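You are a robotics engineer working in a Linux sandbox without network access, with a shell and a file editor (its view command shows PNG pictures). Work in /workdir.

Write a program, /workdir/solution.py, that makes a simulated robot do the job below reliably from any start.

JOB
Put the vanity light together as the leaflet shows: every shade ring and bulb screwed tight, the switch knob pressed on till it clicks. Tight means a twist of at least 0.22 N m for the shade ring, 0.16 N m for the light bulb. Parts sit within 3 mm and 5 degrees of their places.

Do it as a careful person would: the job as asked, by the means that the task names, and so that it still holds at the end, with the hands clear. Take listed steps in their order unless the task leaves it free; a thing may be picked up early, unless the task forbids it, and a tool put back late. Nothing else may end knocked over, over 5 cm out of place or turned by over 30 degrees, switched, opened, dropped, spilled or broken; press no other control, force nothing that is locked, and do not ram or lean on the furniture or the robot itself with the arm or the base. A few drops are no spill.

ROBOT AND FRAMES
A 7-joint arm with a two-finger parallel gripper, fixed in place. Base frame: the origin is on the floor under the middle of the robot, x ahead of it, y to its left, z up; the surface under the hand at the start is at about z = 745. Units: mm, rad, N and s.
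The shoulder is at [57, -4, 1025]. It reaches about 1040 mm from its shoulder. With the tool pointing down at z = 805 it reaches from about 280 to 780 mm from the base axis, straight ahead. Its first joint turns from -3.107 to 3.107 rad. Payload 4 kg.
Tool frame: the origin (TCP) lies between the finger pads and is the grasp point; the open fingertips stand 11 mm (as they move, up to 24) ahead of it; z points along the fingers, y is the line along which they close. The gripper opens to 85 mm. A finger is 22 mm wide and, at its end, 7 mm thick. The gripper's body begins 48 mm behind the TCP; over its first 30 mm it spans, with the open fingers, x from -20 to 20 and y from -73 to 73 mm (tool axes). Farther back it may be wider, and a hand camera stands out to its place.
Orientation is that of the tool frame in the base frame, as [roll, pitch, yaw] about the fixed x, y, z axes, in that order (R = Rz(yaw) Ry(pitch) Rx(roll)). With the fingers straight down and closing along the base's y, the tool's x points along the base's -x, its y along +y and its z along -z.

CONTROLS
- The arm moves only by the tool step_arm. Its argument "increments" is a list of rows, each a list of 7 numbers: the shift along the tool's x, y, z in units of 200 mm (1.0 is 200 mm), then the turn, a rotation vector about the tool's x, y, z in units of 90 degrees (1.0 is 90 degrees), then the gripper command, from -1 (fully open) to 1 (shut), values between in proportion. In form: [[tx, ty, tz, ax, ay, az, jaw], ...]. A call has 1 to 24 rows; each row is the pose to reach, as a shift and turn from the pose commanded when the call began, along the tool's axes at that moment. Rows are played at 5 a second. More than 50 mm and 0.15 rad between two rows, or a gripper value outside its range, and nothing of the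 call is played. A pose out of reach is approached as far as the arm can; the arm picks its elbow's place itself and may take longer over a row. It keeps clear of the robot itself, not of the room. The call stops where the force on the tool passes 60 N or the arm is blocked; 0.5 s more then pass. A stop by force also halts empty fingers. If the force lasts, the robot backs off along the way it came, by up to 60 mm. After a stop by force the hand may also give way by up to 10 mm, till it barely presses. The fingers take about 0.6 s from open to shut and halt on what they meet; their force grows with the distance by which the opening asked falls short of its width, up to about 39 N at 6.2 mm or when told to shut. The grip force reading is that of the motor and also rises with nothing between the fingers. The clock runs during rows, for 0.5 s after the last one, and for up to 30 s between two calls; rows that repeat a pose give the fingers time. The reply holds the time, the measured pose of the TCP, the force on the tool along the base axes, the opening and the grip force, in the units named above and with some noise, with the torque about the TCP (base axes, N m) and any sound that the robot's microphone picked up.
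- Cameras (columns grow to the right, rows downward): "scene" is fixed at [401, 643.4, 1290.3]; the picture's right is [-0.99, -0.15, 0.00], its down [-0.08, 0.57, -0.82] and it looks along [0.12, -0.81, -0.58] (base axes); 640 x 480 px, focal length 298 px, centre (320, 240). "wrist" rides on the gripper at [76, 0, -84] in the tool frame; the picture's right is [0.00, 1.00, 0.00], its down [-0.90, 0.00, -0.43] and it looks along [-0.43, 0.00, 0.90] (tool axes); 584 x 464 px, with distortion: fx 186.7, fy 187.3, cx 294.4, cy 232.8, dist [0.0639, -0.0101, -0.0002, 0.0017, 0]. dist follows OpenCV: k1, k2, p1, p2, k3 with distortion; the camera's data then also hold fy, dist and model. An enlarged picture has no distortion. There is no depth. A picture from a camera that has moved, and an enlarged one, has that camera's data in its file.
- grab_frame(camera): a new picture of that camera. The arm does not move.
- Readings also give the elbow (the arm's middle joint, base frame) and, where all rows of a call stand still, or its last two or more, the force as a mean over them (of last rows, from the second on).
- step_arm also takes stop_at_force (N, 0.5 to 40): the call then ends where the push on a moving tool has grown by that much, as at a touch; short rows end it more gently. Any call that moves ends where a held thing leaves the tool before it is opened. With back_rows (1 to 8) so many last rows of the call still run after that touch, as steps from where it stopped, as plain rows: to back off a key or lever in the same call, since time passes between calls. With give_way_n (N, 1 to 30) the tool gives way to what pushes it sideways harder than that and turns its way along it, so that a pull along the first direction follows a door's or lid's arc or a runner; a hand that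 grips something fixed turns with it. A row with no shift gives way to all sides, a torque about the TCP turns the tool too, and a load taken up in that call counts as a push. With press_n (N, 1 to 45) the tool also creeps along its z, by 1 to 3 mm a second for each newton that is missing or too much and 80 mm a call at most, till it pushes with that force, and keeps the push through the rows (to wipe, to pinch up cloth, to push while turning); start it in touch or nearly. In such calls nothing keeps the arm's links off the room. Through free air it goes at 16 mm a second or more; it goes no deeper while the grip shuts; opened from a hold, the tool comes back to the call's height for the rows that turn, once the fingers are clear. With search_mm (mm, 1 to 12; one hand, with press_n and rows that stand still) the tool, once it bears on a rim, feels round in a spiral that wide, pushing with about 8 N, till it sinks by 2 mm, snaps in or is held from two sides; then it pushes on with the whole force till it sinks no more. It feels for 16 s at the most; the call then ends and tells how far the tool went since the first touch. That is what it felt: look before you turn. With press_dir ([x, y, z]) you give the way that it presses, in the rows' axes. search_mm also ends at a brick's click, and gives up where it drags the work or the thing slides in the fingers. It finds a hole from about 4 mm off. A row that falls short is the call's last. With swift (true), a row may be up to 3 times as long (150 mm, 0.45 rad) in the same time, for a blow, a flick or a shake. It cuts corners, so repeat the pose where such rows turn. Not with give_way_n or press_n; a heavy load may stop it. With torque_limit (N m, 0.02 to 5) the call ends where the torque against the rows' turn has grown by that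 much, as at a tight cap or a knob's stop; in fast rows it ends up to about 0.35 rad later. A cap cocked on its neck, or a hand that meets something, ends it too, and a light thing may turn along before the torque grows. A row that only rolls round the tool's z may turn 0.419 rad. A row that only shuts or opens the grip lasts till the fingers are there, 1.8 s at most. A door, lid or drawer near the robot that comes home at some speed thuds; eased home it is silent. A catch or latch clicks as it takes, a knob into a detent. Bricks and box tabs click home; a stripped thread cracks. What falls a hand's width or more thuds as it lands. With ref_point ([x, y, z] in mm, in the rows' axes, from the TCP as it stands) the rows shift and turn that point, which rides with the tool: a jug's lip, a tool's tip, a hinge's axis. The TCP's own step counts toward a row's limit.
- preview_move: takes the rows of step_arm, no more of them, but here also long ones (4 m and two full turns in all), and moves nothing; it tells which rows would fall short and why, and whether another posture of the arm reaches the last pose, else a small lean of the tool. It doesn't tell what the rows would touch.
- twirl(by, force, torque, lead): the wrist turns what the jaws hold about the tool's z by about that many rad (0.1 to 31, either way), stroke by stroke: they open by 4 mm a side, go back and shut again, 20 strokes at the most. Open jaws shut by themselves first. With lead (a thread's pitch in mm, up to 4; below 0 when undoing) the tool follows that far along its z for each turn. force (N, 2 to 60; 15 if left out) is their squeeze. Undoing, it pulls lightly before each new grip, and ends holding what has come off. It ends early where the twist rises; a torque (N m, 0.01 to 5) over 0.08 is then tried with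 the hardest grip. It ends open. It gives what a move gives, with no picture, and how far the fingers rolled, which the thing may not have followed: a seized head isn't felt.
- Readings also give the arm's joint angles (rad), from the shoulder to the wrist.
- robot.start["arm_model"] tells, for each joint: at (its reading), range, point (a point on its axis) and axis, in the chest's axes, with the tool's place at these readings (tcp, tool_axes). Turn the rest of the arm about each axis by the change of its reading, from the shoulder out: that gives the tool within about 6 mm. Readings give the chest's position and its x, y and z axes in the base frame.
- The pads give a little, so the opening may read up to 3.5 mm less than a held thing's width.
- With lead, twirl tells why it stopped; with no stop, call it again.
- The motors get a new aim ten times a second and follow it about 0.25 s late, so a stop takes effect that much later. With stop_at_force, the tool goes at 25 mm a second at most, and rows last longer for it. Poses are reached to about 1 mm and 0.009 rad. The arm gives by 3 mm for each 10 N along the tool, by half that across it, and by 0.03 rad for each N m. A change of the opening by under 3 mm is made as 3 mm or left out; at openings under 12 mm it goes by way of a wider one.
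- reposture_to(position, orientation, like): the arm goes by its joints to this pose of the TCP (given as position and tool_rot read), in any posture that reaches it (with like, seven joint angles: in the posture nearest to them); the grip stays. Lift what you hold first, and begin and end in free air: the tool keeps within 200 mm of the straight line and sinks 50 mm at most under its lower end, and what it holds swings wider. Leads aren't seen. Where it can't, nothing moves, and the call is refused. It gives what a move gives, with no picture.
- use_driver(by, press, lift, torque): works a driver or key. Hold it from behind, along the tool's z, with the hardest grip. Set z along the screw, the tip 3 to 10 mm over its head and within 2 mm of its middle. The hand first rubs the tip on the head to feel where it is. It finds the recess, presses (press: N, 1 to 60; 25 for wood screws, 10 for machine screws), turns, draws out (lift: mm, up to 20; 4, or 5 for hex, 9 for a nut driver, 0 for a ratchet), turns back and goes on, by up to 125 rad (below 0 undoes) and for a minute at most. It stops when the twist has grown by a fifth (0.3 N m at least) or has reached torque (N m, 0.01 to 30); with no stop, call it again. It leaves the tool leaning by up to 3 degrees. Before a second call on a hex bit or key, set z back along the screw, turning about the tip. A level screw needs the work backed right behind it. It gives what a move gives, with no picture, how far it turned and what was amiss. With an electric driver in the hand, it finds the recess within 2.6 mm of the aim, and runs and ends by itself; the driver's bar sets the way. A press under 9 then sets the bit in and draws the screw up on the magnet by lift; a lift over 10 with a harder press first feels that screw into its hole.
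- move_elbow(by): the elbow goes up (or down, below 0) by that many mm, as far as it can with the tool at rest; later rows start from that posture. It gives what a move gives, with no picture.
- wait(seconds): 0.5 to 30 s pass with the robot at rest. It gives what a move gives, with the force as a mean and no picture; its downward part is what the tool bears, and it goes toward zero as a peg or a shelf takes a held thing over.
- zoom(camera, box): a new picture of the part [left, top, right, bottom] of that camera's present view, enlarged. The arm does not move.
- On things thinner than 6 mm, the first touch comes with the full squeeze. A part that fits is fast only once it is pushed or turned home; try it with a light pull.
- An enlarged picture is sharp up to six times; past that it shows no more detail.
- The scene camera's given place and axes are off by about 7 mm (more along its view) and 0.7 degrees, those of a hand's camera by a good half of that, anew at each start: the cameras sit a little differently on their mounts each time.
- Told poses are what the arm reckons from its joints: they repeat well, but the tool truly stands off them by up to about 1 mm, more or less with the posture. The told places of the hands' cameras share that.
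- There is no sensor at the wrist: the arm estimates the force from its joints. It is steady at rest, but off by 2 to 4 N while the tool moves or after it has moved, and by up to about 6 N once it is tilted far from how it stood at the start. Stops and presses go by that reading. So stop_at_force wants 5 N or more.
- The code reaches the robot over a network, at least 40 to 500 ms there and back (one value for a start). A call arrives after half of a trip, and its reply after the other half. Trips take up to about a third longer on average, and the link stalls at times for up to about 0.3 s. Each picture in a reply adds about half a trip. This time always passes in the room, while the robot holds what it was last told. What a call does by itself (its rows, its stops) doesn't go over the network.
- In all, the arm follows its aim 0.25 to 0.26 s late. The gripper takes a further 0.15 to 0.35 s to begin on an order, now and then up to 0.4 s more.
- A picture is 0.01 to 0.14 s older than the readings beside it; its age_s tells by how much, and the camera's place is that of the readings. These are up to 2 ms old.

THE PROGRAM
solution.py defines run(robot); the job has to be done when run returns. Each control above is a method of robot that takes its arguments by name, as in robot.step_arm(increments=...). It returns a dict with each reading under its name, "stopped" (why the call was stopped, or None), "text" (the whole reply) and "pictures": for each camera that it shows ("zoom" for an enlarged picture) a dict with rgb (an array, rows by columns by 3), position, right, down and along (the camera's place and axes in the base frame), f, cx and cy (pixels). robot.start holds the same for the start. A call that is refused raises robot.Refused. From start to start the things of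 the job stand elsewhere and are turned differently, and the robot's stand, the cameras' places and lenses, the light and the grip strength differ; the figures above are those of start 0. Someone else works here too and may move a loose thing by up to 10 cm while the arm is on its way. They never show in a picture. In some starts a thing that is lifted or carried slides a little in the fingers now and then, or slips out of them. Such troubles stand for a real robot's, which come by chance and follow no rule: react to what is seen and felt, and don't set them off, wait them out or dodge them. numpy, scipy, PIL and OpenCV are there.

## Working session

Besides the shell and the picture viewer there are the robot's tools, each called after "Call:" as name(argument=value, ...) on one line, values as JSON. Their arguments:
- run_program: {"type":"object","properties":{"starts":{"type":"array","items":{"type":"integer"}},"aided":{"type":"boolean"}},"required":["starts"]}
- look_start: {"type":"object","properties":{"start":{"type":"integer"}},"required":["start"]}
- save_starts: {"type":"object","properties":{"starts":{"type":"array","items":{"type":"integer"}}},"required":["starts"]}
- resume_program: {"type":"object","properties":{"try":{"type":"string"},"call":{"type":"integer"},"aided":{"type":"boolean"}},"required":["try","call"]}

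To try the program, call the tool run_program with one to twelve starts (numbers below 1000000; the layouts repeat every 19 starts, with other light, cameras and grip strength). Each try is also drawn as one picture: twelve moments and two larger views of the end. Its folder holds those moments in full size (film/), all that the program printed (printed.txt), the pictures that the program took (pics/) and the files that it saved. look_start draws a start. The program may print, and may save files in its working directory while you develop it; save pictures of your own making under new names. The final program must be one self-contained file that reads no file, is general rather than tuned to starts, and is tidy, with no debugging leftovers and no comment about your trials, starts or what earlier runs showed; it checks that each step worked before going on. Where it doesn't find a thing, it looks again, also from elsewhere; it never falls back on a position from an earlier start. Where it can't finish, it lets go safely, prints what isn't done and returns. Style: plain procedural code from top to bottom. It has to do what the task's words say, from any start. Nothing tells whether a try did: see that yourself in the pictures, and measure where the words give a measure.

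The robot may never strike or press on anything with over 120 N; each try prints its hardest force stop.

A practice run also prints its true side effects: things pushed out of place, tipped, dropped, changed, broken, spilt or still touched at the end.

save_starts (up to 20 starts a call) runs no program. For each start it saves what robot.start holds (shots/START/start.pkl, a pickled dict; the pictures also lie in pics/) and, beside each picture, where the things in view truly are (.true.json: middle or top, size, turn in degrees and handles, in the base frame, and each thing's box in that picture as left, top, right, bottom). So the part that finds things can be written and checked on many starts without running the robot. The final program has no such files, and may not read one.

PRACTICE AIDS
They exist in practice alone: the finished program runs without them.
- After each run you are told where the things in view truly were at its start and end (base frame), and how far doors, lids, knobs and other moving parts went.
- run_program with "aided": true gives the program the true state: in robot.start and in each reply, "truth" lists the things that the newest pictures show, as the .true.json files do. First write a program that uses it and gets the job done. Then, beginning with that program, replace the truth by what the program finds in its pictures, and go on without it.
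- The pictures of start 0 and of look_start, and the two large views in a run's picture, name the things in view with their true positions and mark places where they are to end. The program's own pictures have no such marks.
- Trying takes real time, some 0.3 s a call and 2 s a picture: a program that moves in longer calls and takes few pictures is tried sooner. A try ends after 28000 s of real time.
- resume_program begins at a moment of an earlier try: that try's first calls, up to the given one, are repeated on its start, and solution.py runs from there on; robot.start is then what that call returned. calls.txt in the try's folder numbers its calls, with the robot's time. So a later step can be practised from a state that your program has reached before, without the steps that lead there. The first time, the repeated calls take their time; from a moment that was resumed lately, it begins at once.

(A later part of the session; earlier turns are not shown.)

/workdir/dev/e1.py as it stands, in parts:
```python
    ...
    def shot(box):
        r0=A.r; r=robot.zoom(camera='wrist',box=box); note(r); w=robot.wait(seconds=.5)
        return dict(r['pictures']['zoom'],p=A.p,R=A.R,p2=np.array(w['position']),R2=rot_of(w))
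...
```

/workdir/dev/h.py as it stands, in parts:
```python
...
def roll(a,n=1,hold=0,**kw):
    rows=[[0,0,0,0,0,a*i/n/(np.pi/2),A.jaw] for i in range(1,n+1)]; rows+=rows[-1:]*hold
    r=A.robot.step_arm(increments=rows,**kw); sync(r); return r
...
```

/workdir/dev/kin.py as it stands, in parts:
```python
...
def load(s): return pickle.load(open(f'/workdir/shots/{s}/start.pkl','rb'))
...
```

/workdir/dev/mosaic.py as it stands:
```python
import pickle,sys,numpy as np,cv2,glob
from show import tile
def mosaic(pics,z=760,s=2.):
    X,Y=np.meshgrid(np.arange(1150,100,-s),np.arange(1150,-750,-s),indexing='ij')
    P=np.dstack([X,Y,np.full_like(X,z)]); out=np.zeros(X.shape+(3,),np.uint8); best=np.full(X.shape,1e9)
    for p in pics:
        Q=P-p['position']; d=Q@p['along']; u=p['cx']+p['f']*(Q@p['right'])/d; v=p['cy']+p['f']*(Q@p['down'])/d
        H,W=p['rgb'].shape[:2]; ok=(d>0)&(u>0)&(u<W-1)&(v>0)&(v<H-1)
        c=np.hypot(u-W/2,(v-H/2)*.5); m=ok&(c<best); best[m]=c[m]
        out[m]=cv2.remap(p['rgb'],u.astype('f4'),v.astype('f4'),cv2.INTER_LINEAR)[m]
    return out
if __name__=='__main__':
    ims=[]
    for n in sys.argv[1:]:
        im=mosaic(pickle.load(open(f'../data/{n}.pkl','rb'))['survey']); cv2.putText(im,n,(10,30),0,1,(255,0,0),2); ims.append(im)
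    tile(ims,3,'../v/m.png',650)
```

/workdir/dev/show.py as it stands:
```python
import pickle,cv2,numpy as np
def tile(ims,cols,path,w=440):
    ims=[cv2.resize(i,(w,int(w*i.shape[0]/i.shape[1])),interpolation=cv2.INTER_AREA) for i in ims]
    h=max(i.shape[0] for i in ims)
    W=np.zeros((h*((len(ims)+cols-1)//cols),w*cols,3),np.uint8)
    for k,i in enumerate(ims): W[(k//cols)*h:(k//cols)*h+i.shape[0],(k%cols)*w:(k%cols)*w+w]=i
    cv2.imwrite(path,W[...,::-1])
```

View /workdir/v/m.png

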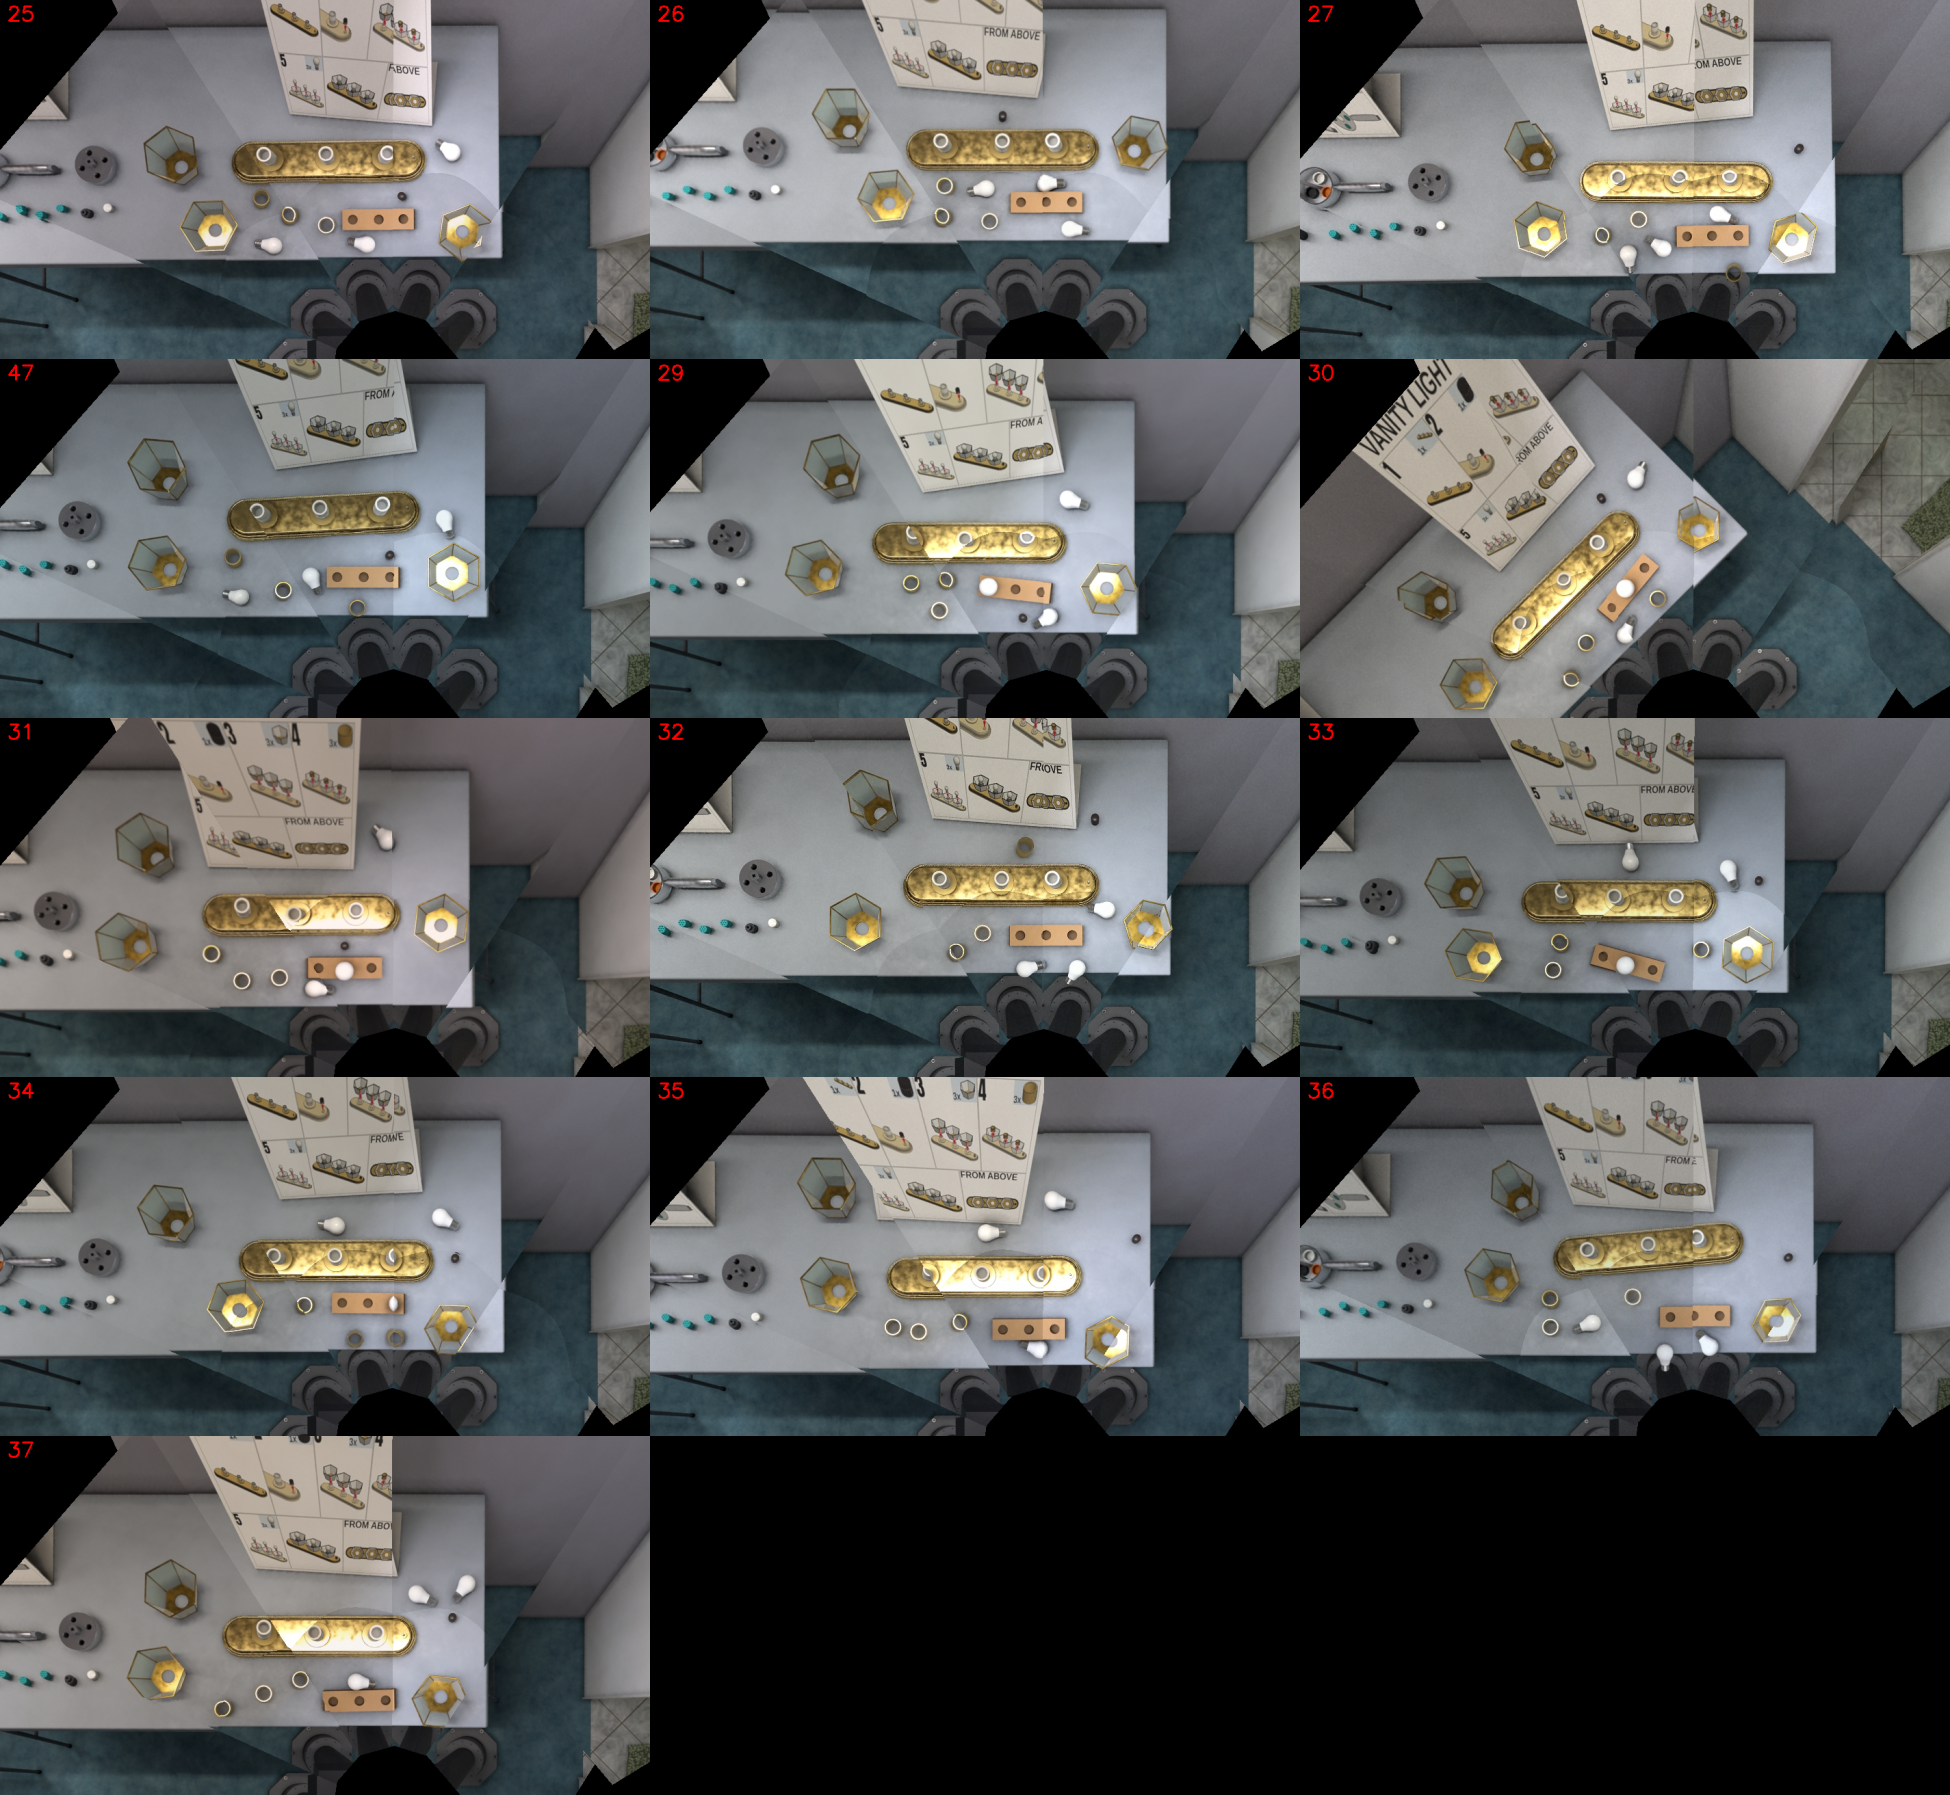

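```bash
cd /workdir/dev
python3 - <<'E'
import pickle
from show import tile
d=pickle.load(open('../data/33.pkl','rb'))
c={}
for t,p in d['close']: c.setdefault(t['name'],[]).append(p['rgb'])
tile([d['calib'][0]['rgb'],c['glass shade'][0],c['glass shade'][2],c['shade ring'][0],c['light bulb'][0],c['switch knob'][0]],3,'../v/m.png',584)
print([(round(p['f']),round(p['cx']),round(p['cy'])) for t,p in d['close']]); print(d['survey'][0].keys(), d['start'].keys())
E
```

```text
[(471, 289, 294), (469, 292, 290), (471, 291, 289), (1165, 288, 402), (787, 296, 331), (1165, 288, 396), (720, 292, 304), (1164, 295, 402), (798, 294, 333), (1681, 300, 466)]
dict_keys(['position', 'right', 'down', 'along', 'f', 'cx', 'cy', 'age_s', 'rgb', 'p', 'R', 'p2', 'R2']) dict_keys(['stopped', 'text', 'time_s', 'position', 'tool_rot', 'force', 'torque', 'finger_gap', 'finger_force', 'joint angles', 'elbow', 'chest position', 'chest axes', 'truth', 'pictures', 'arm_model'])
```

View /workdir/v/m.png

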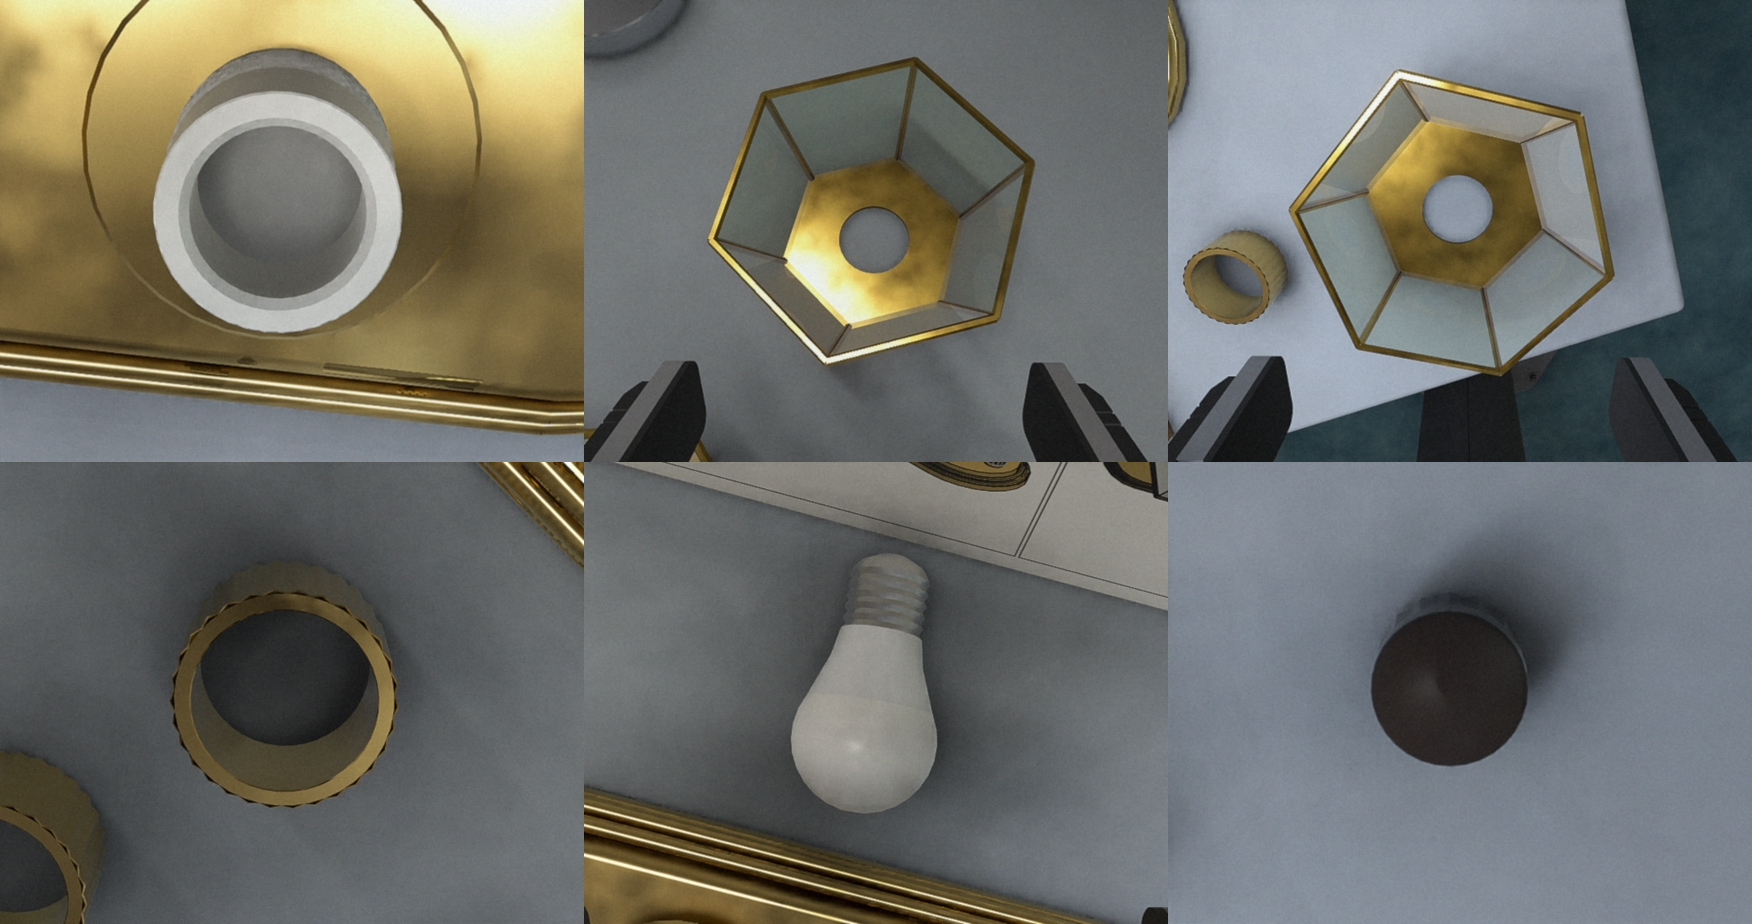

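```bash
cd /workdir/dev && python3 - <<'E'
import pickle,numpy as np
from scipy.spatial.transform import Rotation as Rot
np.set_printoptions(precision=2,suppress=True,linewidth=170)
for n in (33,20,25):
    d=pickle.load(open(f'../data/{n}.pkl','rb'))
    pics=d['survey']+d['calib']+[p for t,p in d['close']]
    T=np.column_stack([[0,1,0],[-.9028,0,-.4301],[-.4301,0,.9028]])
    rv=np.array([Rot.from_matrix(T.T@p['R2'].T@np.column_stack([p['right'],p['down'],p['along']])).as_rotvec()*1000 for p in pics])
    print(n,'rot mrad mean',rv.mean(0),'sd',rv.std(0))
    A=np.vstack([np.c_[p['R2'],np.eye(3)] for p in pics]); b=np.concatenate([p['position']-p['p2'] for p in pics])
    x=np.linalg.lstsq(A,b,rcond=None)[0]; print(x,(A@x-b).std(), pics[3]['right'].tolist() if hasattr(pics[3]['right'],'tolist') else pics[3]['right'],pics[3]['position'])
    print(np.array([p['age_s'] for p in pics]).max())
print(d['start']['arm_model'])
E
```

```text
33 rot mrad mean [-0.12  1.43 -1.17] sd [1.11 1.25 1.69]
[ 76.87   0.06 -84.61  -0.62  -0.81   0.65] 0.261982620632736 [-0.2861, -0.9582, 0.0002] [ 528.6 -145.  1244.3]
0.131
20 rot mrad mean [-0.37  0.55  0.3 ] sd [0.55 0.7  0.81]
[ 76.95   0.01 -84.4   -0.97   0.01   0.78] 0.22740815611698523 [-0.2911, -0.9566, -0.0062] [ 527.6 -145.1 1244.1]
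0.101
25 rot mrad mean [-0.69  0.69 -1.76] sd [0.91 0.84 0.61]
[ 76.8   -0.08 -84.45  -0.03   1.02   0.91] 0.21218172086217513 [-0.2919, -0.9564, -0.0059] [ 529.1 -143.6 1243.7]
0.047
{'at': [0.04555, 0.3084, -0.52552, 1.36188, 0.15237, 1.51041, 2.58361], 'range': [[-3.05433, 3.05433], [-2.19911, 2.19911], [-3.05433, 3.05433], [0.03491, 2.53073], [-3.05433, 3.05433], [-2.04204, 2.04204], [-3.05433, 3.05433]], 'point': [[60.0, 0.0, -128.4], [60.2, -5.4, 0.0], [124.3, -8.8, 200.5], [184.8, -0.6, 401.9], [357.9, 115.2, 390.5], [447.4, 171.5, 384.2], [447.4, 171.9, 216.8]], 'axis': [[0.0, 0.0, 1.0], [-0.0455, 0.999, 0.0], [-0.3033, -0.0138, -0.9528], [-0.5168, 0.8424, 0.1523], [-0.8461, -0.5298, 0.0593], [-0.5306, 0.8476, 0.0009], [-0.0005, -0.0013, 1.0]], 'slides': [False, False, False, False, False, False, False], 'tcp': [447.5, 172.1, 74.7], 'tool_axes': [[-1.0, -0.0015, -0.0005], [-0.0015, 1.0, 0.0013], [0.0005, 0.0013, -1.0]]}
```

```bash
cd /workdir/dev && cat > p0.py <<'E'
"""Put the vanity light together: knob, three shades, three shade rings, three bulbs.

Poses are 4 x 4 matrices in the base frame; lengths are in mm and angles in rad. A part's own z is
its axis, upward as it sits on the lamp. The bar's x runs along its sockets toward the switch stem.
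"""
from functools import lru_cache
from itertools import combinations, product
from types import SimpleNamespace

import cv2
import numpy as np
from numpy import pi, radians
from numpy.linalg import inv, norm
from scipy.optimize import least_squares
from scipy.spatial import ConvexHull
from scipy.spatial.transform import Rotation

# The robot.
TABLE_GUESS = 745.0
UPPER_ARM, FOREARM, HAND_LENGTH = 420.8, 314.4, 309.6
CAMERA_PLACE = (76.9, 0.0, -84.5)
CAMERA_AXES = np.array([[0, -0.9028, -0.4301], [1, 0, 0], [0, -0.4301, 0.9028]])
OPEN = 85.0

# The lamp. Heights are over the table.
SOCKET_SPACING, SOCKET_TOP, FLANGE_TOP = 160.0, 72.0, 34.0
STEM_ALONG, STEM_TOP = 252.1, 40.0
GLOBE = 23.5

# Half sections (radius, height) of the round things, from the top over the outside to the bottom.
PROFILES = {
    'socket': [(15.17, 0), (19, 0), (19, -30)],
    'stem': [(2, 0), (3, -1), (3, -13), (8.85, -13), (8.85, -17)],
    'knob': [(0, 11), (6, 10.3), (12, 8), (12, -11), (3, -11)],
    'ring': [(19.85, 15), (23.2, 15), (23.2, -15), (19.85, -15)],
    'globe': [(GLOBE * np.sin(a), GLOBE * np.cos(a)) for a in np.linspace(0, 2.0, 13)],
}
PROFILES['bulb'] = PROFILES['globe'] + [(15, -25.5), (13.2, -35.3), (12.7, -54), (5, -59.5), (0, -59.5)]

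job = SimpleNamespace()


# ---------------------------------------------------------------- poses

def frame(position=(0, 0, 0), axes=np.eye(3)):
    pose = np.eye(4)
    pose[:3, :3], pose[:3, 3] = axes, position
    return pose


def shift(x=0.0, y=0.0, z=0.0):
    return frame((x, y, z))


def turn(x=0.0, y=0.0, z=0.0):
    return frame(axes=cv2.Rodrigues(np.array([x, y, z], float))[0])


def placed(pose, points):
    return np.asarray(points, float) @ pose[:3, :3].T + pose[:3, 3]


def turned_about(pose, rotation):
    """The pose turned about its own origin, by a rotation given in base axes."""
    return frame(pose[:3, 3], rotation[:3, :3] @ pose[:3, :3])


def rotation_vector(pose):
    return Rotation.from_matrix(pose[:3, :3]).as_rotvec()


def heading(pose):
    return np.arctan2(pose[1, 0], pose[0, 0])


def tilt(pose):
    """Angle between the pose's z axis and the vertical, whichever way it points."""
    return np.arccos(min(1.0, abs(pose[2, 2])))


def apart(a, b):
    """Level distance between two poses."""
    return norm(a[:2, 3] - b[:2, 3])


def unit(vectors):
    return vectors / np.maximum(norm(vectors, axis=-1, keepdims=True), 1e-9)


def grid(reach_x, reach_y, step):
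    """Level offsets that fill a rectangle."""
    xs, ys = (np.arange(-(reach // step), reach // step + 1) * step for reach in (reach_x, reach_y))
    return np.array([(x, y, 0.0) for x in xs for y in ys])


# ---------------------------------------------------------------- shapes

def circle(radius, height, spacing):
    """Points of a circle round the z axis, each with its direction (six columns)."""
    angles = np.linspace(0, 2 * pi, max(8, int(2 * pi * radius / spacing)), endpoint=False)
    c, s, zero = np.cos(angles), np.sin(angles), 0 * angles
    return np.column_stack([radius * c, radius * s, zero + height, -s, c, zero])


def line(start, end, spacing):
    start, end = np.array(start, float), np.array(end, float)
    count = max(1, round(norm(end - start) / spacing))
    points = start + np.outer((np.arange(count) + 0.5) / count, end - start)
    return np.column_stack([points, np.tile(unit(end - start), (count, 1))])


def polygon(corners, spacing):
    return np.vstack([line(a, b, spacing) for a, b in zip(corners, np.roll(corners, -1, axis=0))])


def hexagon(apothem, height):
    """Corners of a hexagon, two of them on the x axis."""
    angles, radius = np.arange(6) * pi / 3, apothem / np.cos(pi / 6)
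    return np.column_stack([radius * np.cos(angles), radius * np.sin(angles), np.full(6, height)])


def rectangle(half_x, half_y, height):
    return np.array([(-half_x, -half_y, height), (half_x, -half_y, height),
                     (half_x, half_y, height), (-half_x, half_y, height)], float)


LEAFLET_FACE = np.array([(0, -210, 0), (0, 210, 0), (135, 210, 265), (135, -210, 265)], float)


@lru_cache(maxsize=None)
def fixed_edges(kind, spacing):
    """Edges of the things that show the same lines from every side."""
    if kind == 'shade':
        rims = [polygon(hexagon(apothem, height), spacing) for apothem, height in ((67.3, 60), (64.3, 60), (44, 2.4))]
        ribs = [line(a, b, 2 * spacing) for a, b in zip(hexagon(45, 4), hexagon(64, 57))]
        return np.vstack(rims + ribs + [circle(20, 2.4, spacing / 3)])
    if kind == 'holder':
        holes = [circle(14.2, 22, spacing) + [x, 0, 0, 0, 0, 0] for x in (-75, 0, 75)]
        return np.vstack(holes + [polygon(rectangle(105, 30, 22), spacing)])
    return polygon(LEAFLET_FACE, spacing)


def round_edges(profile, eye, spacing):
    """Rims and silhouette of a round thing as seen from eye, given in the thing's own frame."""
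    profile = np.array(profile, float)
    steps = unit(np.diff(profile, axis=0))
    normals = np.column_stack([-steps[:, 1], steps[:, 0]])
    off_axis, bearing = max(np.hypot(eye[0], eye[1]), 1e-6), np.arctan2(eye[1], eye[0])
    edges = []
    for index, (radius, height) in enumerate(profile):
        if radius == 0:
            continue
        rim = circle(radius, height, spacing)
        outward = rim[:, :2] @ eye[:2] / radius - radius
        beside = normals[max(0, index - 1):index + 1]
        facing = np.outer(outward, beside[:, 0]) + (eye[2] - height) * beside[:, 1] > 0
        if len(beside) == 1:
            edges.append(rim[facing[:, 0] & (abs(beside[0, 1]) > 0.5)])
        else:
            sharp = beside[0] @ beside[1] < 0.6
            edges.append(rim[facing.any(axis=1) if sharp else facing[:, 0] != facing[:, 1]])
    for top, bottom, normal in zip(profile, profile[1:], normals):
        cosine = (top[0] + normal[1] * (top[1] - eye[2]) / max(normal[0], 1e-6)) / off_axis
        if abs(cosine) < 1:
            for angle in (bearing - np.arccos(cosine), bearing + np.arccos(cosine)):
                ends = [(r * np.cos(angle), r * np.sin(angle), z) for r, z in (top, bottom)]
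                edges.append(line(*ends, spacing))
    return np.vstack(edges)


def outline(kind, pose, eye, spacing):
    """The edges of a thing that show from eye: points and directions in the thing's own frame."""
    if kind not in PROFILES:
        return fixed_edges(kind, spacing * {'shade': 3, 'holder': 2, 'leaflet': 3}[kind])
    eye = placed(inv(pose), eye)
    edges = round_edges(PROFILES[kind], eye, spacing)
    if kind == 'bulb':
        sight = unit(eye - edges[:, :3])
        ahead = -(edges[:, :3] * sight).sum(axis=1)
        passing = norm(edges[:, :3] + sight * ahead[:, None], axis=1)
        edges = edges[(ahead < 0) | (passing > GLOBE - 0.5)]
    return edges


def hand_boxes(gap):
    """The hand as boxes in the tool frame: an array of (lowest corner, highest corner)."""
    half = gap / 2
    tip = fingertip(gap)
    finger = [((-11, half, tip - 7), (11, half + 7, tip)),
              ((-11, half, tip - 40), (11, half + 13, tip - 7)),
              ((-19.5, half * 0.5, tip - 54), (19.5, half + 31, tip - 40)),
              ((-19.5, 0, -84), (19.5, 62 + gap * 0.135, tip - 54))]
    other = [((low[0], -high[1], low[2]), (high[0], -low[1], high[2])) for low, high in finger]
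    body = [((-38, -40, -190), (38, 40, -82)), ((-54, -17, -120), (-30, 17, -83)),
            ((30, -20, -135), (96, 20, -82)), ((35, -45, -165), (80, 45, -135)),
            ((-47, -47, -360), (47, 47, -190))]
    return np.array(finger + other + body, float)


def fingertip(gap):
    return np.sqrt(57 ** 2 - (gap / 2 - 6) ** 2) - 32.8


def corners(boxes):
    return boxes[:, np.array(list(product((0, 1), repeat=3))), [0, 1, 2]]
E
cat > p2.py <<'E'


# ---------------------------------------------------------------- seeing

def as_picture(shot, tool_position, gap):
    axes = np.column_stack([shot['right'], shot['down'], shot['along']])
    smooth = cv2.GaussianBlur(np.sqrt(shot['rgb'].astype(np.float32) / 255), (0, 0), 0.9)
    picture = SimpleNamespace(smooth=smooth, f=shot['f'], centre=np.array([shot['cx'], shot['cy']]), maps={},
                              tool=frame(tool_position, Rotation.from_matrix(axes @ CAMERA_AXES.T).as_matrix()),
                              clear=np.zeros(smooth.shape[:2], np.uint8))
    picture.clear[3:-3, 3:-3] = 1
    for box in corners(hand_boxes(gap)[[0, 1, 2, 4, 5, 6]]):
        hide(picture, placed(picture.tool, box))
    return picture


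def camera(picture):
    return picture.tool @ job.mount


def project(picture, points):
    seen = placed(inv(camera(picture)), points)
    return picture.centre + picture.f * seen[..., :2] / np.maximum(seen[..., 2:], 1.0)


def hide(picture, points):
    """Leave the part of the picture that these points span out of all matching."""
    hull = cv2.convexHull(np.clip(project(picture, points), -9000, 9000).astype(np.int32))
    cv2.fillConvexPoly(picture.clear, hull, 0)
    cv2.polylines(picture.clear, [hull], True, 0, 7)


def pixel_size(picture, pose):
    return norm(pose[:3, 3] - camera(picture)[:3, 3]) / picture.f


def in_view(picture, pixels):
    height, width = picture.clear.shape
    columns, rows = np.clip(pixels[..., 0], 0, width - 1), np.clip(pixels[..., 1], 0, height - 1)
    return picture.clear[rows.astype(int), columns.astype(int)] > 0


def sample(picture, pixels):
    pixels = pixels.astype(np.float32)
    return cv2.remap(picture.smooth, pixels[..., 0], pixels[..., 1], cv2.INTER_LINEAR,
                     borderMode=cv2.BORDER_REPLICATE)


def edge_pixels(picture, pose, edges):
    """Where the edges fall in the picture, and their normals there."""
    pixels = project(picture, placed(pose, edges[:, :3]))
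    along = unit(project(picture, placed(pose, edges[:, :3] + 0.1 * edges[:, 3:])) - pixels)
    return pixels, np.column_stack([-along[:, 1], along[:, 0]])


def edge_maps(picture, shrink, slack):
    """For each of eight directions, how clearly (0 to 1) an edge runs so within slack pixels."""
    if (shrink, slack) not in picture.maps:
        image = cv2.resize(picture.smooth, None, fx=1 / shrink, fy=1 / shrink, interpolation=cv2.INTER_AREA)
        dx, dy = cv2.Sobel(image, -1, 1, 0) / 8, cv2.Sobel(image, -1, 0, 1) / 8
        across = [norm(dx * np.cos(a) + dy * np.sin(a), axis=2) for a in np.arange(8) * pi / 8]
        near = cv2.getStructuringElement(cv2.MORPH_ELLIPSE, (2 * slack + 1,) * 2)
        maps = []
        for index in range(8):
            strength = np.maximum(across[index] - 1.5 * across[(index + 4) % 8] - 0.003, 0)
            maps.append(cv2.GaussianBlur(cv2.dilate(strength / (strength + 0.012), near), (3, 3), 0.7))
        picture.maps[shrink, slack] = np.array(maps, np.float32)
    return picture.maps[shrink, slack]


def match(kind, pose, offsets, pictures, step):
    """How well (0 to 1) the thing's outline lies on edges, for the pose moved by each offset."""
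    total, count = np.zeros(len(offsets)), np.zeros(len(offsets))
    middle = shift(*offsets.mean(axis=0)) @ pose
    for picture in pictures:
        view = camera(picture)
        spread = placed(inv(view), pose[:3, 3] + offsets)
        if kind != 'leaflet' and not in_view(picture, project(picture, pose[:3, 3] + offsets[::7])).any():
            continue
        edges = outline(kind, middle, view[:3, 3], max(3.5, 1.2 * step))
        normals = edge_pixels(picture, middle, edges)[1]
        directions = np.round(np.arctan2(normals[:, 1], normals[:, 0]) * 8 / pi).astype(int) % 8
        size = pixel_size(picture, middle)
        shrink = max(1, int(0.5 * step / size))
        maps = edge_maps(picture, shrink, round(0.4 * step / size / shrink))
        seen = (spread[:, None] + edges[:, :3] @ pose[:3, :3].T @ view[:3, :3]).astype(np.float32)
        pixels = seen[..., :2] * (picture.f / np.maximum(seen[..., 2:], 1)) + (picture.centre + 0.5).astype(np.float32)
        visible = in_view(picture, pixels)
        cells = np.where(visible[..., None], pixels / shrink, 0).astype(np.int32)
        rows, columns = np.minimum(cells[..., 1], maps.shape[1] - 1), np.minimum(cells[..., 0], maps.shape[2] - 1)
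        total += (maps[directions, rows, columns] * visible).mean(axis=1)
        count += visible.mean(axis=1)
    return total / np.maximum(count + 0.05, 0.4)


def scan(kind, poses, offsets, pictures, step, keep=1, spread=20.0):
    """The best matching poses, out of the given ones moved by the offsets, lying spread apart."""
    tiles = np.unique((offsets - offsets.min(axis=0)) // 130, axis=0, return_inverse=True)[1].ravel()
    scores = np.zeros((len(poses), len(offsets)))
    for tile, (index, pose) in product(range(tiles.max() + 1), enumerate(poses)):
        scores[index, tiles == tile] = match(kind, pose, offsets[tiles == tile], pictures, step)
    which, best, found = scores.argmax(axis=0), scores.max(axis=0), []
    while len(found) < keep and best.max() > 0.15:
        top = best.argmax()
        found.append(shift(*offsets[top]) @ poses[which[top]])
        best[norm(offsets - offsets[top], axis=1) < spread] = 0
    return found


def nearest_edges(picture, kind, pose, reach):
    """For each outline point in view: the point, the edge found beside it, its normal, and if there is one."""
    size = pixel_size(picture, pose)
    edges = outline(kind, pose, camera(picture)[:3, 3], max(1.5, 2 * size))
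    pixels, normals = edge_pixels(picture, pose, edges)
    shown = in_view(picture, pixels)
    if shown.sum() < 0.2 * len(edges):
        return np.zeros((0, 3)), np.zeros((0, 2)), np.zeros((0, 2)), np.zeros(0, bool)
    edges, pixels, normals = edges[shown], pixels[shown], normals[shown]
    span = max(1.5, reach / size)
    steps = np.arange(-np.ceil(span) - 1.5, np.ceil(span) + 2, 0.5)
    rays = pixels[:, None] + normals[:, None] * steps[None, :, None]
    sideways = normals[:, None, ::-1] * [-1, 1]
    left, mid, right = (sample(picture, rays + k * sideways) for k in (-1, 0, 1))
    colours = (left + mid + right) / 3
    across = norm(colours[:, 4:] - colours[:, :-4], axis=2) / 2
    lengthwise = norm(right - left, axis=2)[:, 2:-2] / 2
    before, peak, after = across[:, :-2], across[:, 1:-1], across[:, 2:]
    good = (peak >= before) & (peak > after) & (peak > 0.005) & (peak > 1.7 * lengthwise[:, 1:-1])
    merit = good * peak / (peak + 0.02) * np.exp(-(steps[3:-3] / span) ** 2)
    pick = np.arange(len(edges)), merit.argmax(axis=1)
    fine = 0.25 * (before[pick] - after[pick]) / np.minimum(before[pick] - 2 * peak[pick] + after[pick], -1e-9)
    distance = steps[3:-3][pick[1]] + np.clip(fine, -0.5, 0.5)
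    return edges[:, :3], pixels + normals * distance[:, None], normals, good[pick]


def fit(kind, pose, pictures, slack, axes=np.eye(3), reaches=(3.0, 1.5, 0.8)):
    """Pull the outline onto the edges. slack: how far it may shift along and turn about the axes.

    Gives the pose and the share of its outline that then lies on edges.
    """
    slack, change = np.array(slack, float), np.zeros(6)

    def moved(change):
        step = change * slack
        return shift(*axes @ step[:3]) @ turned_about(pose, turn(*axes @ step[3:]))

    def misses(change):
        now = moved(change)
        return np.concatenate([((project(picture, placed(now, points)) - found) * normals).sum(axis=1)
                               / max(1.0, 0.2 / pixel_size(picture, now)) + np.where(real, 0, np.inf)
                               for picture, (points, found, normals, real) in zip(pictures, sightings)])

    for reach in reaches:
        sightings = [nearest_edges(picture, kind, moved(change), reach) for picture in pictures]
        real = np.isfinite(misses(change))
        if real.sum() < 10:
            return pose, 0.0
        width = max(0.7, reach / 3 / max(0.2, pixel_size(pictures[0], pose)))
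        change = least_squares(lambda c: np.r_[np.arcsinh(misses(c)[real] / width) * 0.5, c], change,
                               loss='cauchy', max_nfev=8, diff_step=1e-4).x
    return moved(change), np.mean(np.abs(misses(change)) < 1.0)
E
cat > t1.py <<'E'
import pickle,time,sys
exec(open('p0.py').read()+open('p2.py').read())
from show import tile
np.set_printoptions(precision=2,suppress=True,linewidth=170)
STARTS=[19,20,21,22,23,24,25,26,27,47,29,30,31,32,33,34,35,36,37]
def load(n):
    d=pickle.load(open(f'../data/{n}.pkl','rb')); job.mount=frame(CAMERA_PLACE,CAMERA_AXES); job.table=745.
    def cv(p):
        q=as_picture(p,p['p2'],85.); q.rgb=p['rgb']; return q
    return [cv(p) for p in d['survey']],[cv(p) for p in d['calib']],[(t,cv(p)) for t,p in d['close']],d['truth']
def draw(pic,kind,pose,im=None):
    im=pic.rgb.copy() if im is None else im
    e=outline(kind,pose,camera(pic)[:3,3],2.)
    for u in project(pic,placed(pose,e[:,:3])): cv2.circle(im,tuple(int(round(v)) for v in np.clip(u,-999,999)),1,(255,0,0),-1)
    return im
def truebar(T):
    b=[t for t in T if t['name']=='lamp bar'][0]; return shift(*b['centre'][:2],745)@turn(z=radians(b['yaw']))
E
cat > t2.py <<'E'
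exec(open('t1.py').read())
for n in STARTS[:19:3]:
    sv,cal,cl,T=load(n); B=truebar(T); socks=[B@shift(x,0,72) for x in(-160,0,160)]
    t0=time.time(); out=[]
    for p in sv:
        g=grid(450,800,3.)+[550,150,0]; g=g[in_view(p,project(p,g+[0,0,817]))]
        g=g[norm(g+[0,0,817]-camera(p)[:3,3],axis=1)<750]
        for q in scan('socket',[shift(z=817)],g,[p],3.,keep=5):
            q,s=fit('socket',q,[p],(5,5,.01,.001,.001,.001)); out.append((s,min(apart(q,k) for k in socks),match('socket',q,np.zeros((1,3)),[p],2.)[0]))
    out=np.array(sorted(out,reverse=True)); print(n,round(time.time()-t0,1),'true',out[out[:,1]<20].T,'\n false',out[out[:,1]>=20][:6].T[[0,2]])
E
python3 t2.py
```

```text
19 3.4 true [[ 0.81  0.77  0.76  0.76  0.75  0.75  0.7   0.66  0.63  0.42]
 [ 6.04  6.75  5.28  6.47  3.33  0.93  7.99  8.59  2.88 19.  ]
 [ 0.84  0.83  0.86  0.83  0.84  0.83  0.82  0.86  0.82  0.51]] 
 false [[0.6  0.58 0.57 0.56 0.52 0.51]
 [0.53 0.74 0.8  0.   0.57 0.8 ]]
22 3.2 true [[ 0.78  0.77  0.77  0.75  0.74  0.73  0.69  0.65  0.49]
 [ 2.73  2.4   3.28  1.75  2.69  1.95  2.25  6.44 16.23]
 [ 0.87  0.84  0.84  0.77  0.8   0.77  0.83  0.67  0.51]] 
 false [[0.68 0.63 0.6  0.59 0.56 0.54]
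 [0.8  0.78 0.78 0.69 0.76 0.62]]
25 3.1 true [[0.8  0.8  0.78 0.77 0.74 0.72 0.71]
 [4.95 7.13 3.92 4.76 4.5  5.43 5.22]
 [0.84 0.86 0.86 0.86 0.86 0.83 0.85]] 
 false [[0.83 0.72 0.66 0.64 0.59 0.57]
 [0.   0.81 0.67 0.75 0.66 0.7 ]]
47 3.3 true [[ 0.82  0.81  0.78  0.78  0.77  0.43]
 [ 1.67  0.66  3.28  2.38  3.05 17.32]
 [ 0.87  0.87  0.87  0.86  0.86  0.48]] 
 false [[0.6  0.55 0.55 0.52 0.51 0.51]
 [0.72 0.47 0.77 0.6  0.67 0.63]]
31 3.2 true [[ 0.71  0.68  0.64  0.62  0.58  0.55  0.46  0.43]
 [12.86  9.23 11.65 12.86  6.63 11.69 14.02 10.15]
 [ 0.77  0.8   0.82  0.76  0.71  0.85  0.82  0.8 ]] 
 false [[0.71 0.62 0.59 0.57 0.51 0.49]
 [0.81 0.   0.81 0.79 0.76 0.42]]
34 3.3 true [[0.81 0.75 0.74 0.71 0.71 0.62 0.59 0.55 0.35]
 [3.99 3.54 2.97 3.84 3.35 4.21 1.3  3.27 9.65]
 [0.81 0.86 0.77 0.82 0.82 0.82 0.82 0.82 0.59]] 
 false [[0.66 0.64 0.62 0.61 0.58 0.57]
 [0.62 0.79 0.59 0.64 0.66 0.62]]
37 3.3 true [[0.83 0.8  0.77 0.72 0.72 0.71 0.67 0.45]
 [1.59 1.58 1.22 1.19 1.64 4.23 1.91 1.59]
 [0.79 0.86 0.79 0.77 0.82 0.84 0.77 0.71]] 
 false [[0.85 0.67 0.56 0.55 0.54 0.52]
 [0.   0.78 0.76 0.47 0.56 0.72]]
```

```bash
cd /workdir/dev && python3 - <<'E'
s=open('p2.py').read()
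a=s.index("    def misses(change):")
s=s[:a]+'''    def misses(change):
        now = moved(change)
        return np.concatenate([((project(picture, placed(now, points)) - found) * normals).sum(axis=1) / grain
                               for picture, grain, (points, found, normals, _) in zip(pictures, grains, sightings)])

    grains = [max(1.0, 0.25 / pixel_size(picture, pose)) for picture in pictures]
    for reach in reaches:
        sightings = [nearest_edges(picture, kind, moved(change), reach) for picture in pictures]
        real = np.concatenate([sighting[3] for sighting in sightings])
        if real.sum() < 10:
            return pose, 0.0
        width = max(0.6, reach / 3 / max(0.25, min(pixel_size(picture, pose) for picture in pictures)))
        for _ in range(3):
            miss = misses(change)
            slopes = np.column_stack([misses(change + nudge) - miss for nudge in np.eye(6) * 0.01]) / 0.01
            weighted = slopes.T * real / (width ** 2 + miss ** 2) / 4
            change -= np.linalg.solve(weighted @ slopes + np.eye(6), weighted @ miss + change)
    return moved(change), np.mean(real & (np.abs(misses(change)) < 1.0))


def colour(picture, pose, points):
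    """Median colour (0 to 1) at these points of a thing, or None where they are out of view."""
    pixels = project(picture, placed(pose, points))
    pixels = pixels[in_view(picture, pixels)]
    return np.median(sample(picture, pixels[None])[0] ** 2, axis=0) if len(pixels) > len(points) / 2 else None
'''
open('p2.py','w').write(s)
E
cat > p3.py <<'E'


# ---------------------------------------------------------------- finding the things

FLAT = (5, 5, 0.01, 0.001, 0.001, 0.1)
UPRIGHT = (4, 4, 4, 0.001, 0.001, 0.001)


def socket_pose(index):
    return job.bar @ shift((index - 1) * SOCKET_SPACING, 0, SOCKET_TOP)


def stem_pose():
    return job.bar @ shift(STEM_ALONG, 0, STEM_TOP)


def find_bar(pictures):
    """Find three evenly spaced sockets in a row. Gives (socket number, picture, pose) for each sighting."""
    seen = []
    level = shift(z=job.table + SOCKET_TOP)
    for picture in pictures:
        below = camera(picture)[:3, 3] * [1, 1, 0]
        spots = grid(650, 650, 3.0) + below
        spots = spots[in_view(picture, project(picture, placed(level, spots))) & (norm(spots - below, axis=1) < 600)]
        for pose in scan('socket', [level], spots, [picture], 3.0, keep=6) if len(spots) else []:
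            pose, score = fit('socket', pose, [picture], FLAT)
            if score > 0.4:
                seen.append((picture, pose, score))
    best, sightings = 0.0, []
    for (_, first, _), (_, last, _) in combinations(seen, 2):
        if abs(apart(first, last) - 2 * SOCKET_SPACING) > 20:
            continue
        along = last[:3, 3] - first[:3, 3]
        bar = shift(*first[:2, 3] + along[:2] / 2, job.table) @ turn(z=np.arctan2(along[1], along[0]))
        groups = [[s for s in seen if apart(s[1], bar @ shift(k * SOCKET_SPACING)) < 20] for k in (-1, 0, 1)]
        merit = np.prod([sum(s[2] for s in group) for group in groups])
        if merit > best:
            best, job.bar = merit, bar
            sightings = [(index, s[0], s[1]) for index, group in enumerate(groups) for s in group]
    return sightings


def calibrate(sightings):
    """Work out where the camera truly sits on the hand, and where the bar is, from sightings of sockets."""
    told = frame(CAMERA_PLACE, CAMERA_AXES)
    bar = job.bar
    seen = [(index, picture.tool, placed(inv(camera(picture)), pose[:3, 3])) for index, picture, pose in sightings]

    def misses(change):
        job.mount = told @ shift(*change[:3]) @ turn(*change[3:6] / 300)
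        job.bar = bar @ shift(*change[6:9]) @ turn(z=change[9] / 300)
        errors = [change[:6] / 4]
        for index, tool, point in seen:
            expected = placed(inv(tool @ job.mount), socket_pose(index)[:3, 3])
            errors.append((expected * point[2] / expected[2] - point)[:2] / (0.2 + point[2] / 600))
            errors.append([(expected[2] - point[2]) / 1.5 * (point[2] < 300)])
        return np.concatenate(errors)

    left = misses(least_squares(misses, np.zeros(10), loss='soft_l1').x)
    job.table = job.bar[2, 3]
    return np.median(np.abs(left))
E
sed -i "s/open('p2.py').read())/open('p2.py').read()+open('p3.py').read())/" t1.py
cat > t2.py <<'E'
exec(open('t1.py').read())
C={}
for n in STARTS:
    sv,cal,cl,T=load(n); B=truebar(T)
    t0=time.time(); s=find_bar(sv); t1=time.time()-t0; calibrate(s); e0=(inv(B)@job.bar)[:3,3]
    job.table=745
    k=min(range(3),key=lambda i:apart(socket_pose(i),B@shift(160))); sc=[]
    for p in cal:
        q=scan('socket',[shift(z=817-socket_pose(k)[2,3])@socket_pose(k)],grid(12,12,1.5),[p],1.5)[0]; q,c=fit('socket',q,[p],UPRIGHT); s.append((k,p,q)); sc.append(c)
    r=calibrate(s); m=inv(frame(CAMERA_PLACE,CAMERA_AXES))@job.mount
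    print(n,len(s),round(t1,1),e0,np.array(sc),'res %.2f'%r,'bar',(inv(B)@job.bar)[:3,3],'%.1f'%np.degrees(heading(inv(B)@job.bar)),'mount',m[:3,3],np.degrees(rotation_vector(m)))
    C[n]=(job.mount,job.bar)
pickle.dump(C,open('../data/cal.pkl','wb'))
E
python3 t2.py
```

```text
19 13 3.1 [-0.03  1.73 -0.6 ] [0.84 0.84 0.97 0.86] res 0.40 bar [ 0.4   0.32 -1.71] -179.9 mount [-3.66 -0.05 11.72] [ 1.72  0.77 -0.19]
20 12 2.9 [-2.   -1.64  1.16] [0.86 0.92 0.73 0.88] res 0.42 bar [-0.41 -0.79  2.96] 0.2 mount [ 0.36  5.64 -8.28] [ 0.07 -0.56 -0.65]
21 12 2.8 [-1.01  0.11  1.54] [0.9  0.85 0.96 0.87] res 0.46 bar [-0.02 -0.74  5.09] -180.0 mount [-1.67  5.03 -3.39] [-0.58  1.44  1.2 ]
22 13 2.8 [ 0.87 -1.33 -1.66] [0.9  0.88 0.91 0.88] res 0.32 bar [ 0.56 -0.2  -4.27] 179.7 mount [ 0.82 -1.86  5.48] [-0.4  -0.53 -0.02]
23 11 2.8 [-0.71  0.62 -0.02] [0.9  0.87 0.94 0.87] res 0.34 bar [0.77 0.64 2.24] 179.8 mount [-2.08  2.35 -5.61] [0.54 0.76 0.38]
24 13 2.8 [-0.91 -0.24  0.24] [0.9  0.86 0.95 0.86] res 0.36 bar [-0.43 -0.21  1.07] -179.9 mount [ 1.84  1.68 -2.37] [-0.18 -0.29 -0.8 ]
25 12 2.8 [-1.19 -1.59  0.68] [0.89 0.87 0.85 0.92] res 0.45 bar [-1.22 -1.5   2.59] -179.2 mount [-1.18  1.07 -4.5 ] [0.04 0.77 0.62]
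26 11 2.7 [ 0.32 -1.4   1.47] [0.91 0.86 0.93 0.88] res 0.46 bar [ 0.55 -0.58  2.47] 0.1 mount [-2.38  0.17 -9.07] [-0.35  0.64  0.18]
27 12 2.7 [ 0.21 -0.14  2.19] [0.91 0.86 0.96 0.88] res 0.42 bar [-0.05 -0.01  0.23] -179.7 mount [-2.94  2.05  1.15] [-0.17  1.18  1.47]
47 10 2.8 [-27.57  -9.55   8.56] [0.92 0.2  0.85 0.11] res 0.98 bar [-21.48 -12.85   1.07] -177.4 mount [-4.74  5.95  4.13] [ 0.24 -4.56 -5.66]
29 11 2.8 [-0.84  0.26  0.59] [0.88 0.86 0.96 0.87] res 0.28 bar [ 0.81 -0.01 -0.47] -180.0 mount [-0.66 -2.54  2.6 ] [-0.31 -0.02 -0.22]
30 14 2.7 [ 2.96 -1.83 -2.29] [0.94 0.92 0.92 0.89] res 0.39 bar [-0.18 -0.07  0.72] -179.9 mount [-4.22  1.05 -1.94] [-0.11  1.15  0.04]
31 12 2.6 [ 0.2  -0.59  1.05] [0.85 0.86 0.9  0.89] res 0.69 bar [ 0.86  0.77 -5.46] 179.8 mount [-0.99 -6.79 14.89] [-3.17 -0.32  0.41]
32 14 2.6 [-0.1  -0.81  1.3 ] [0.88 0.86 0.98 0.87] res 0.61 bar [-0.51 -1.43  5.48] -179.7 mount [ 0.04  2.73 -7.18] [-1.09  0.41  0.2 ]
33 12 2.6 [-1.17 -0.03  0.85] [0.91 0.86 0.9  0.87] res 0.44 bar [ 0.09 -0.63  5.17] -179.8 mount [  2.55   4.46 -12.17] [-0.41 -0.03 -0.73]
34 12 2.6 [ 1.94 -1.34  0.56] [0.9  0.9  0.77 0.94] res 0.67 bar [ 0.7  -1.14  3.45] -179.7 mount [ -3.     3.96 -11.36] [-0.28  0.15  0.21]
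35 13 2.5 [ 0.81  0.06 -1.53] [0.92 0.9  0.9  0.88] res 0.32 bar [-0.18 -0.29 -1.58] -180.0 mount [-1.66 -3.59 -0.12] [-1.73  0.98  0.73]
36 12 2.5 [-0.42 -2.58  0.73] [0.87 0.87 1.   0.87] res 0.39 bar [ 0.21 -1.06  1.26] -179.7 mount [ 0.08  0.49 -5.57] [1.69 1.36 0.11]
37 13 2.5 [2.04 0.33 1.6 ] [0.86 0.89 0.96 0.84] res 0.32 bar [-0.05 -0.4   0.33] -179.9 mount [-0.88 -0.15  2.05] [-0.06  0.11 -0.14]
```

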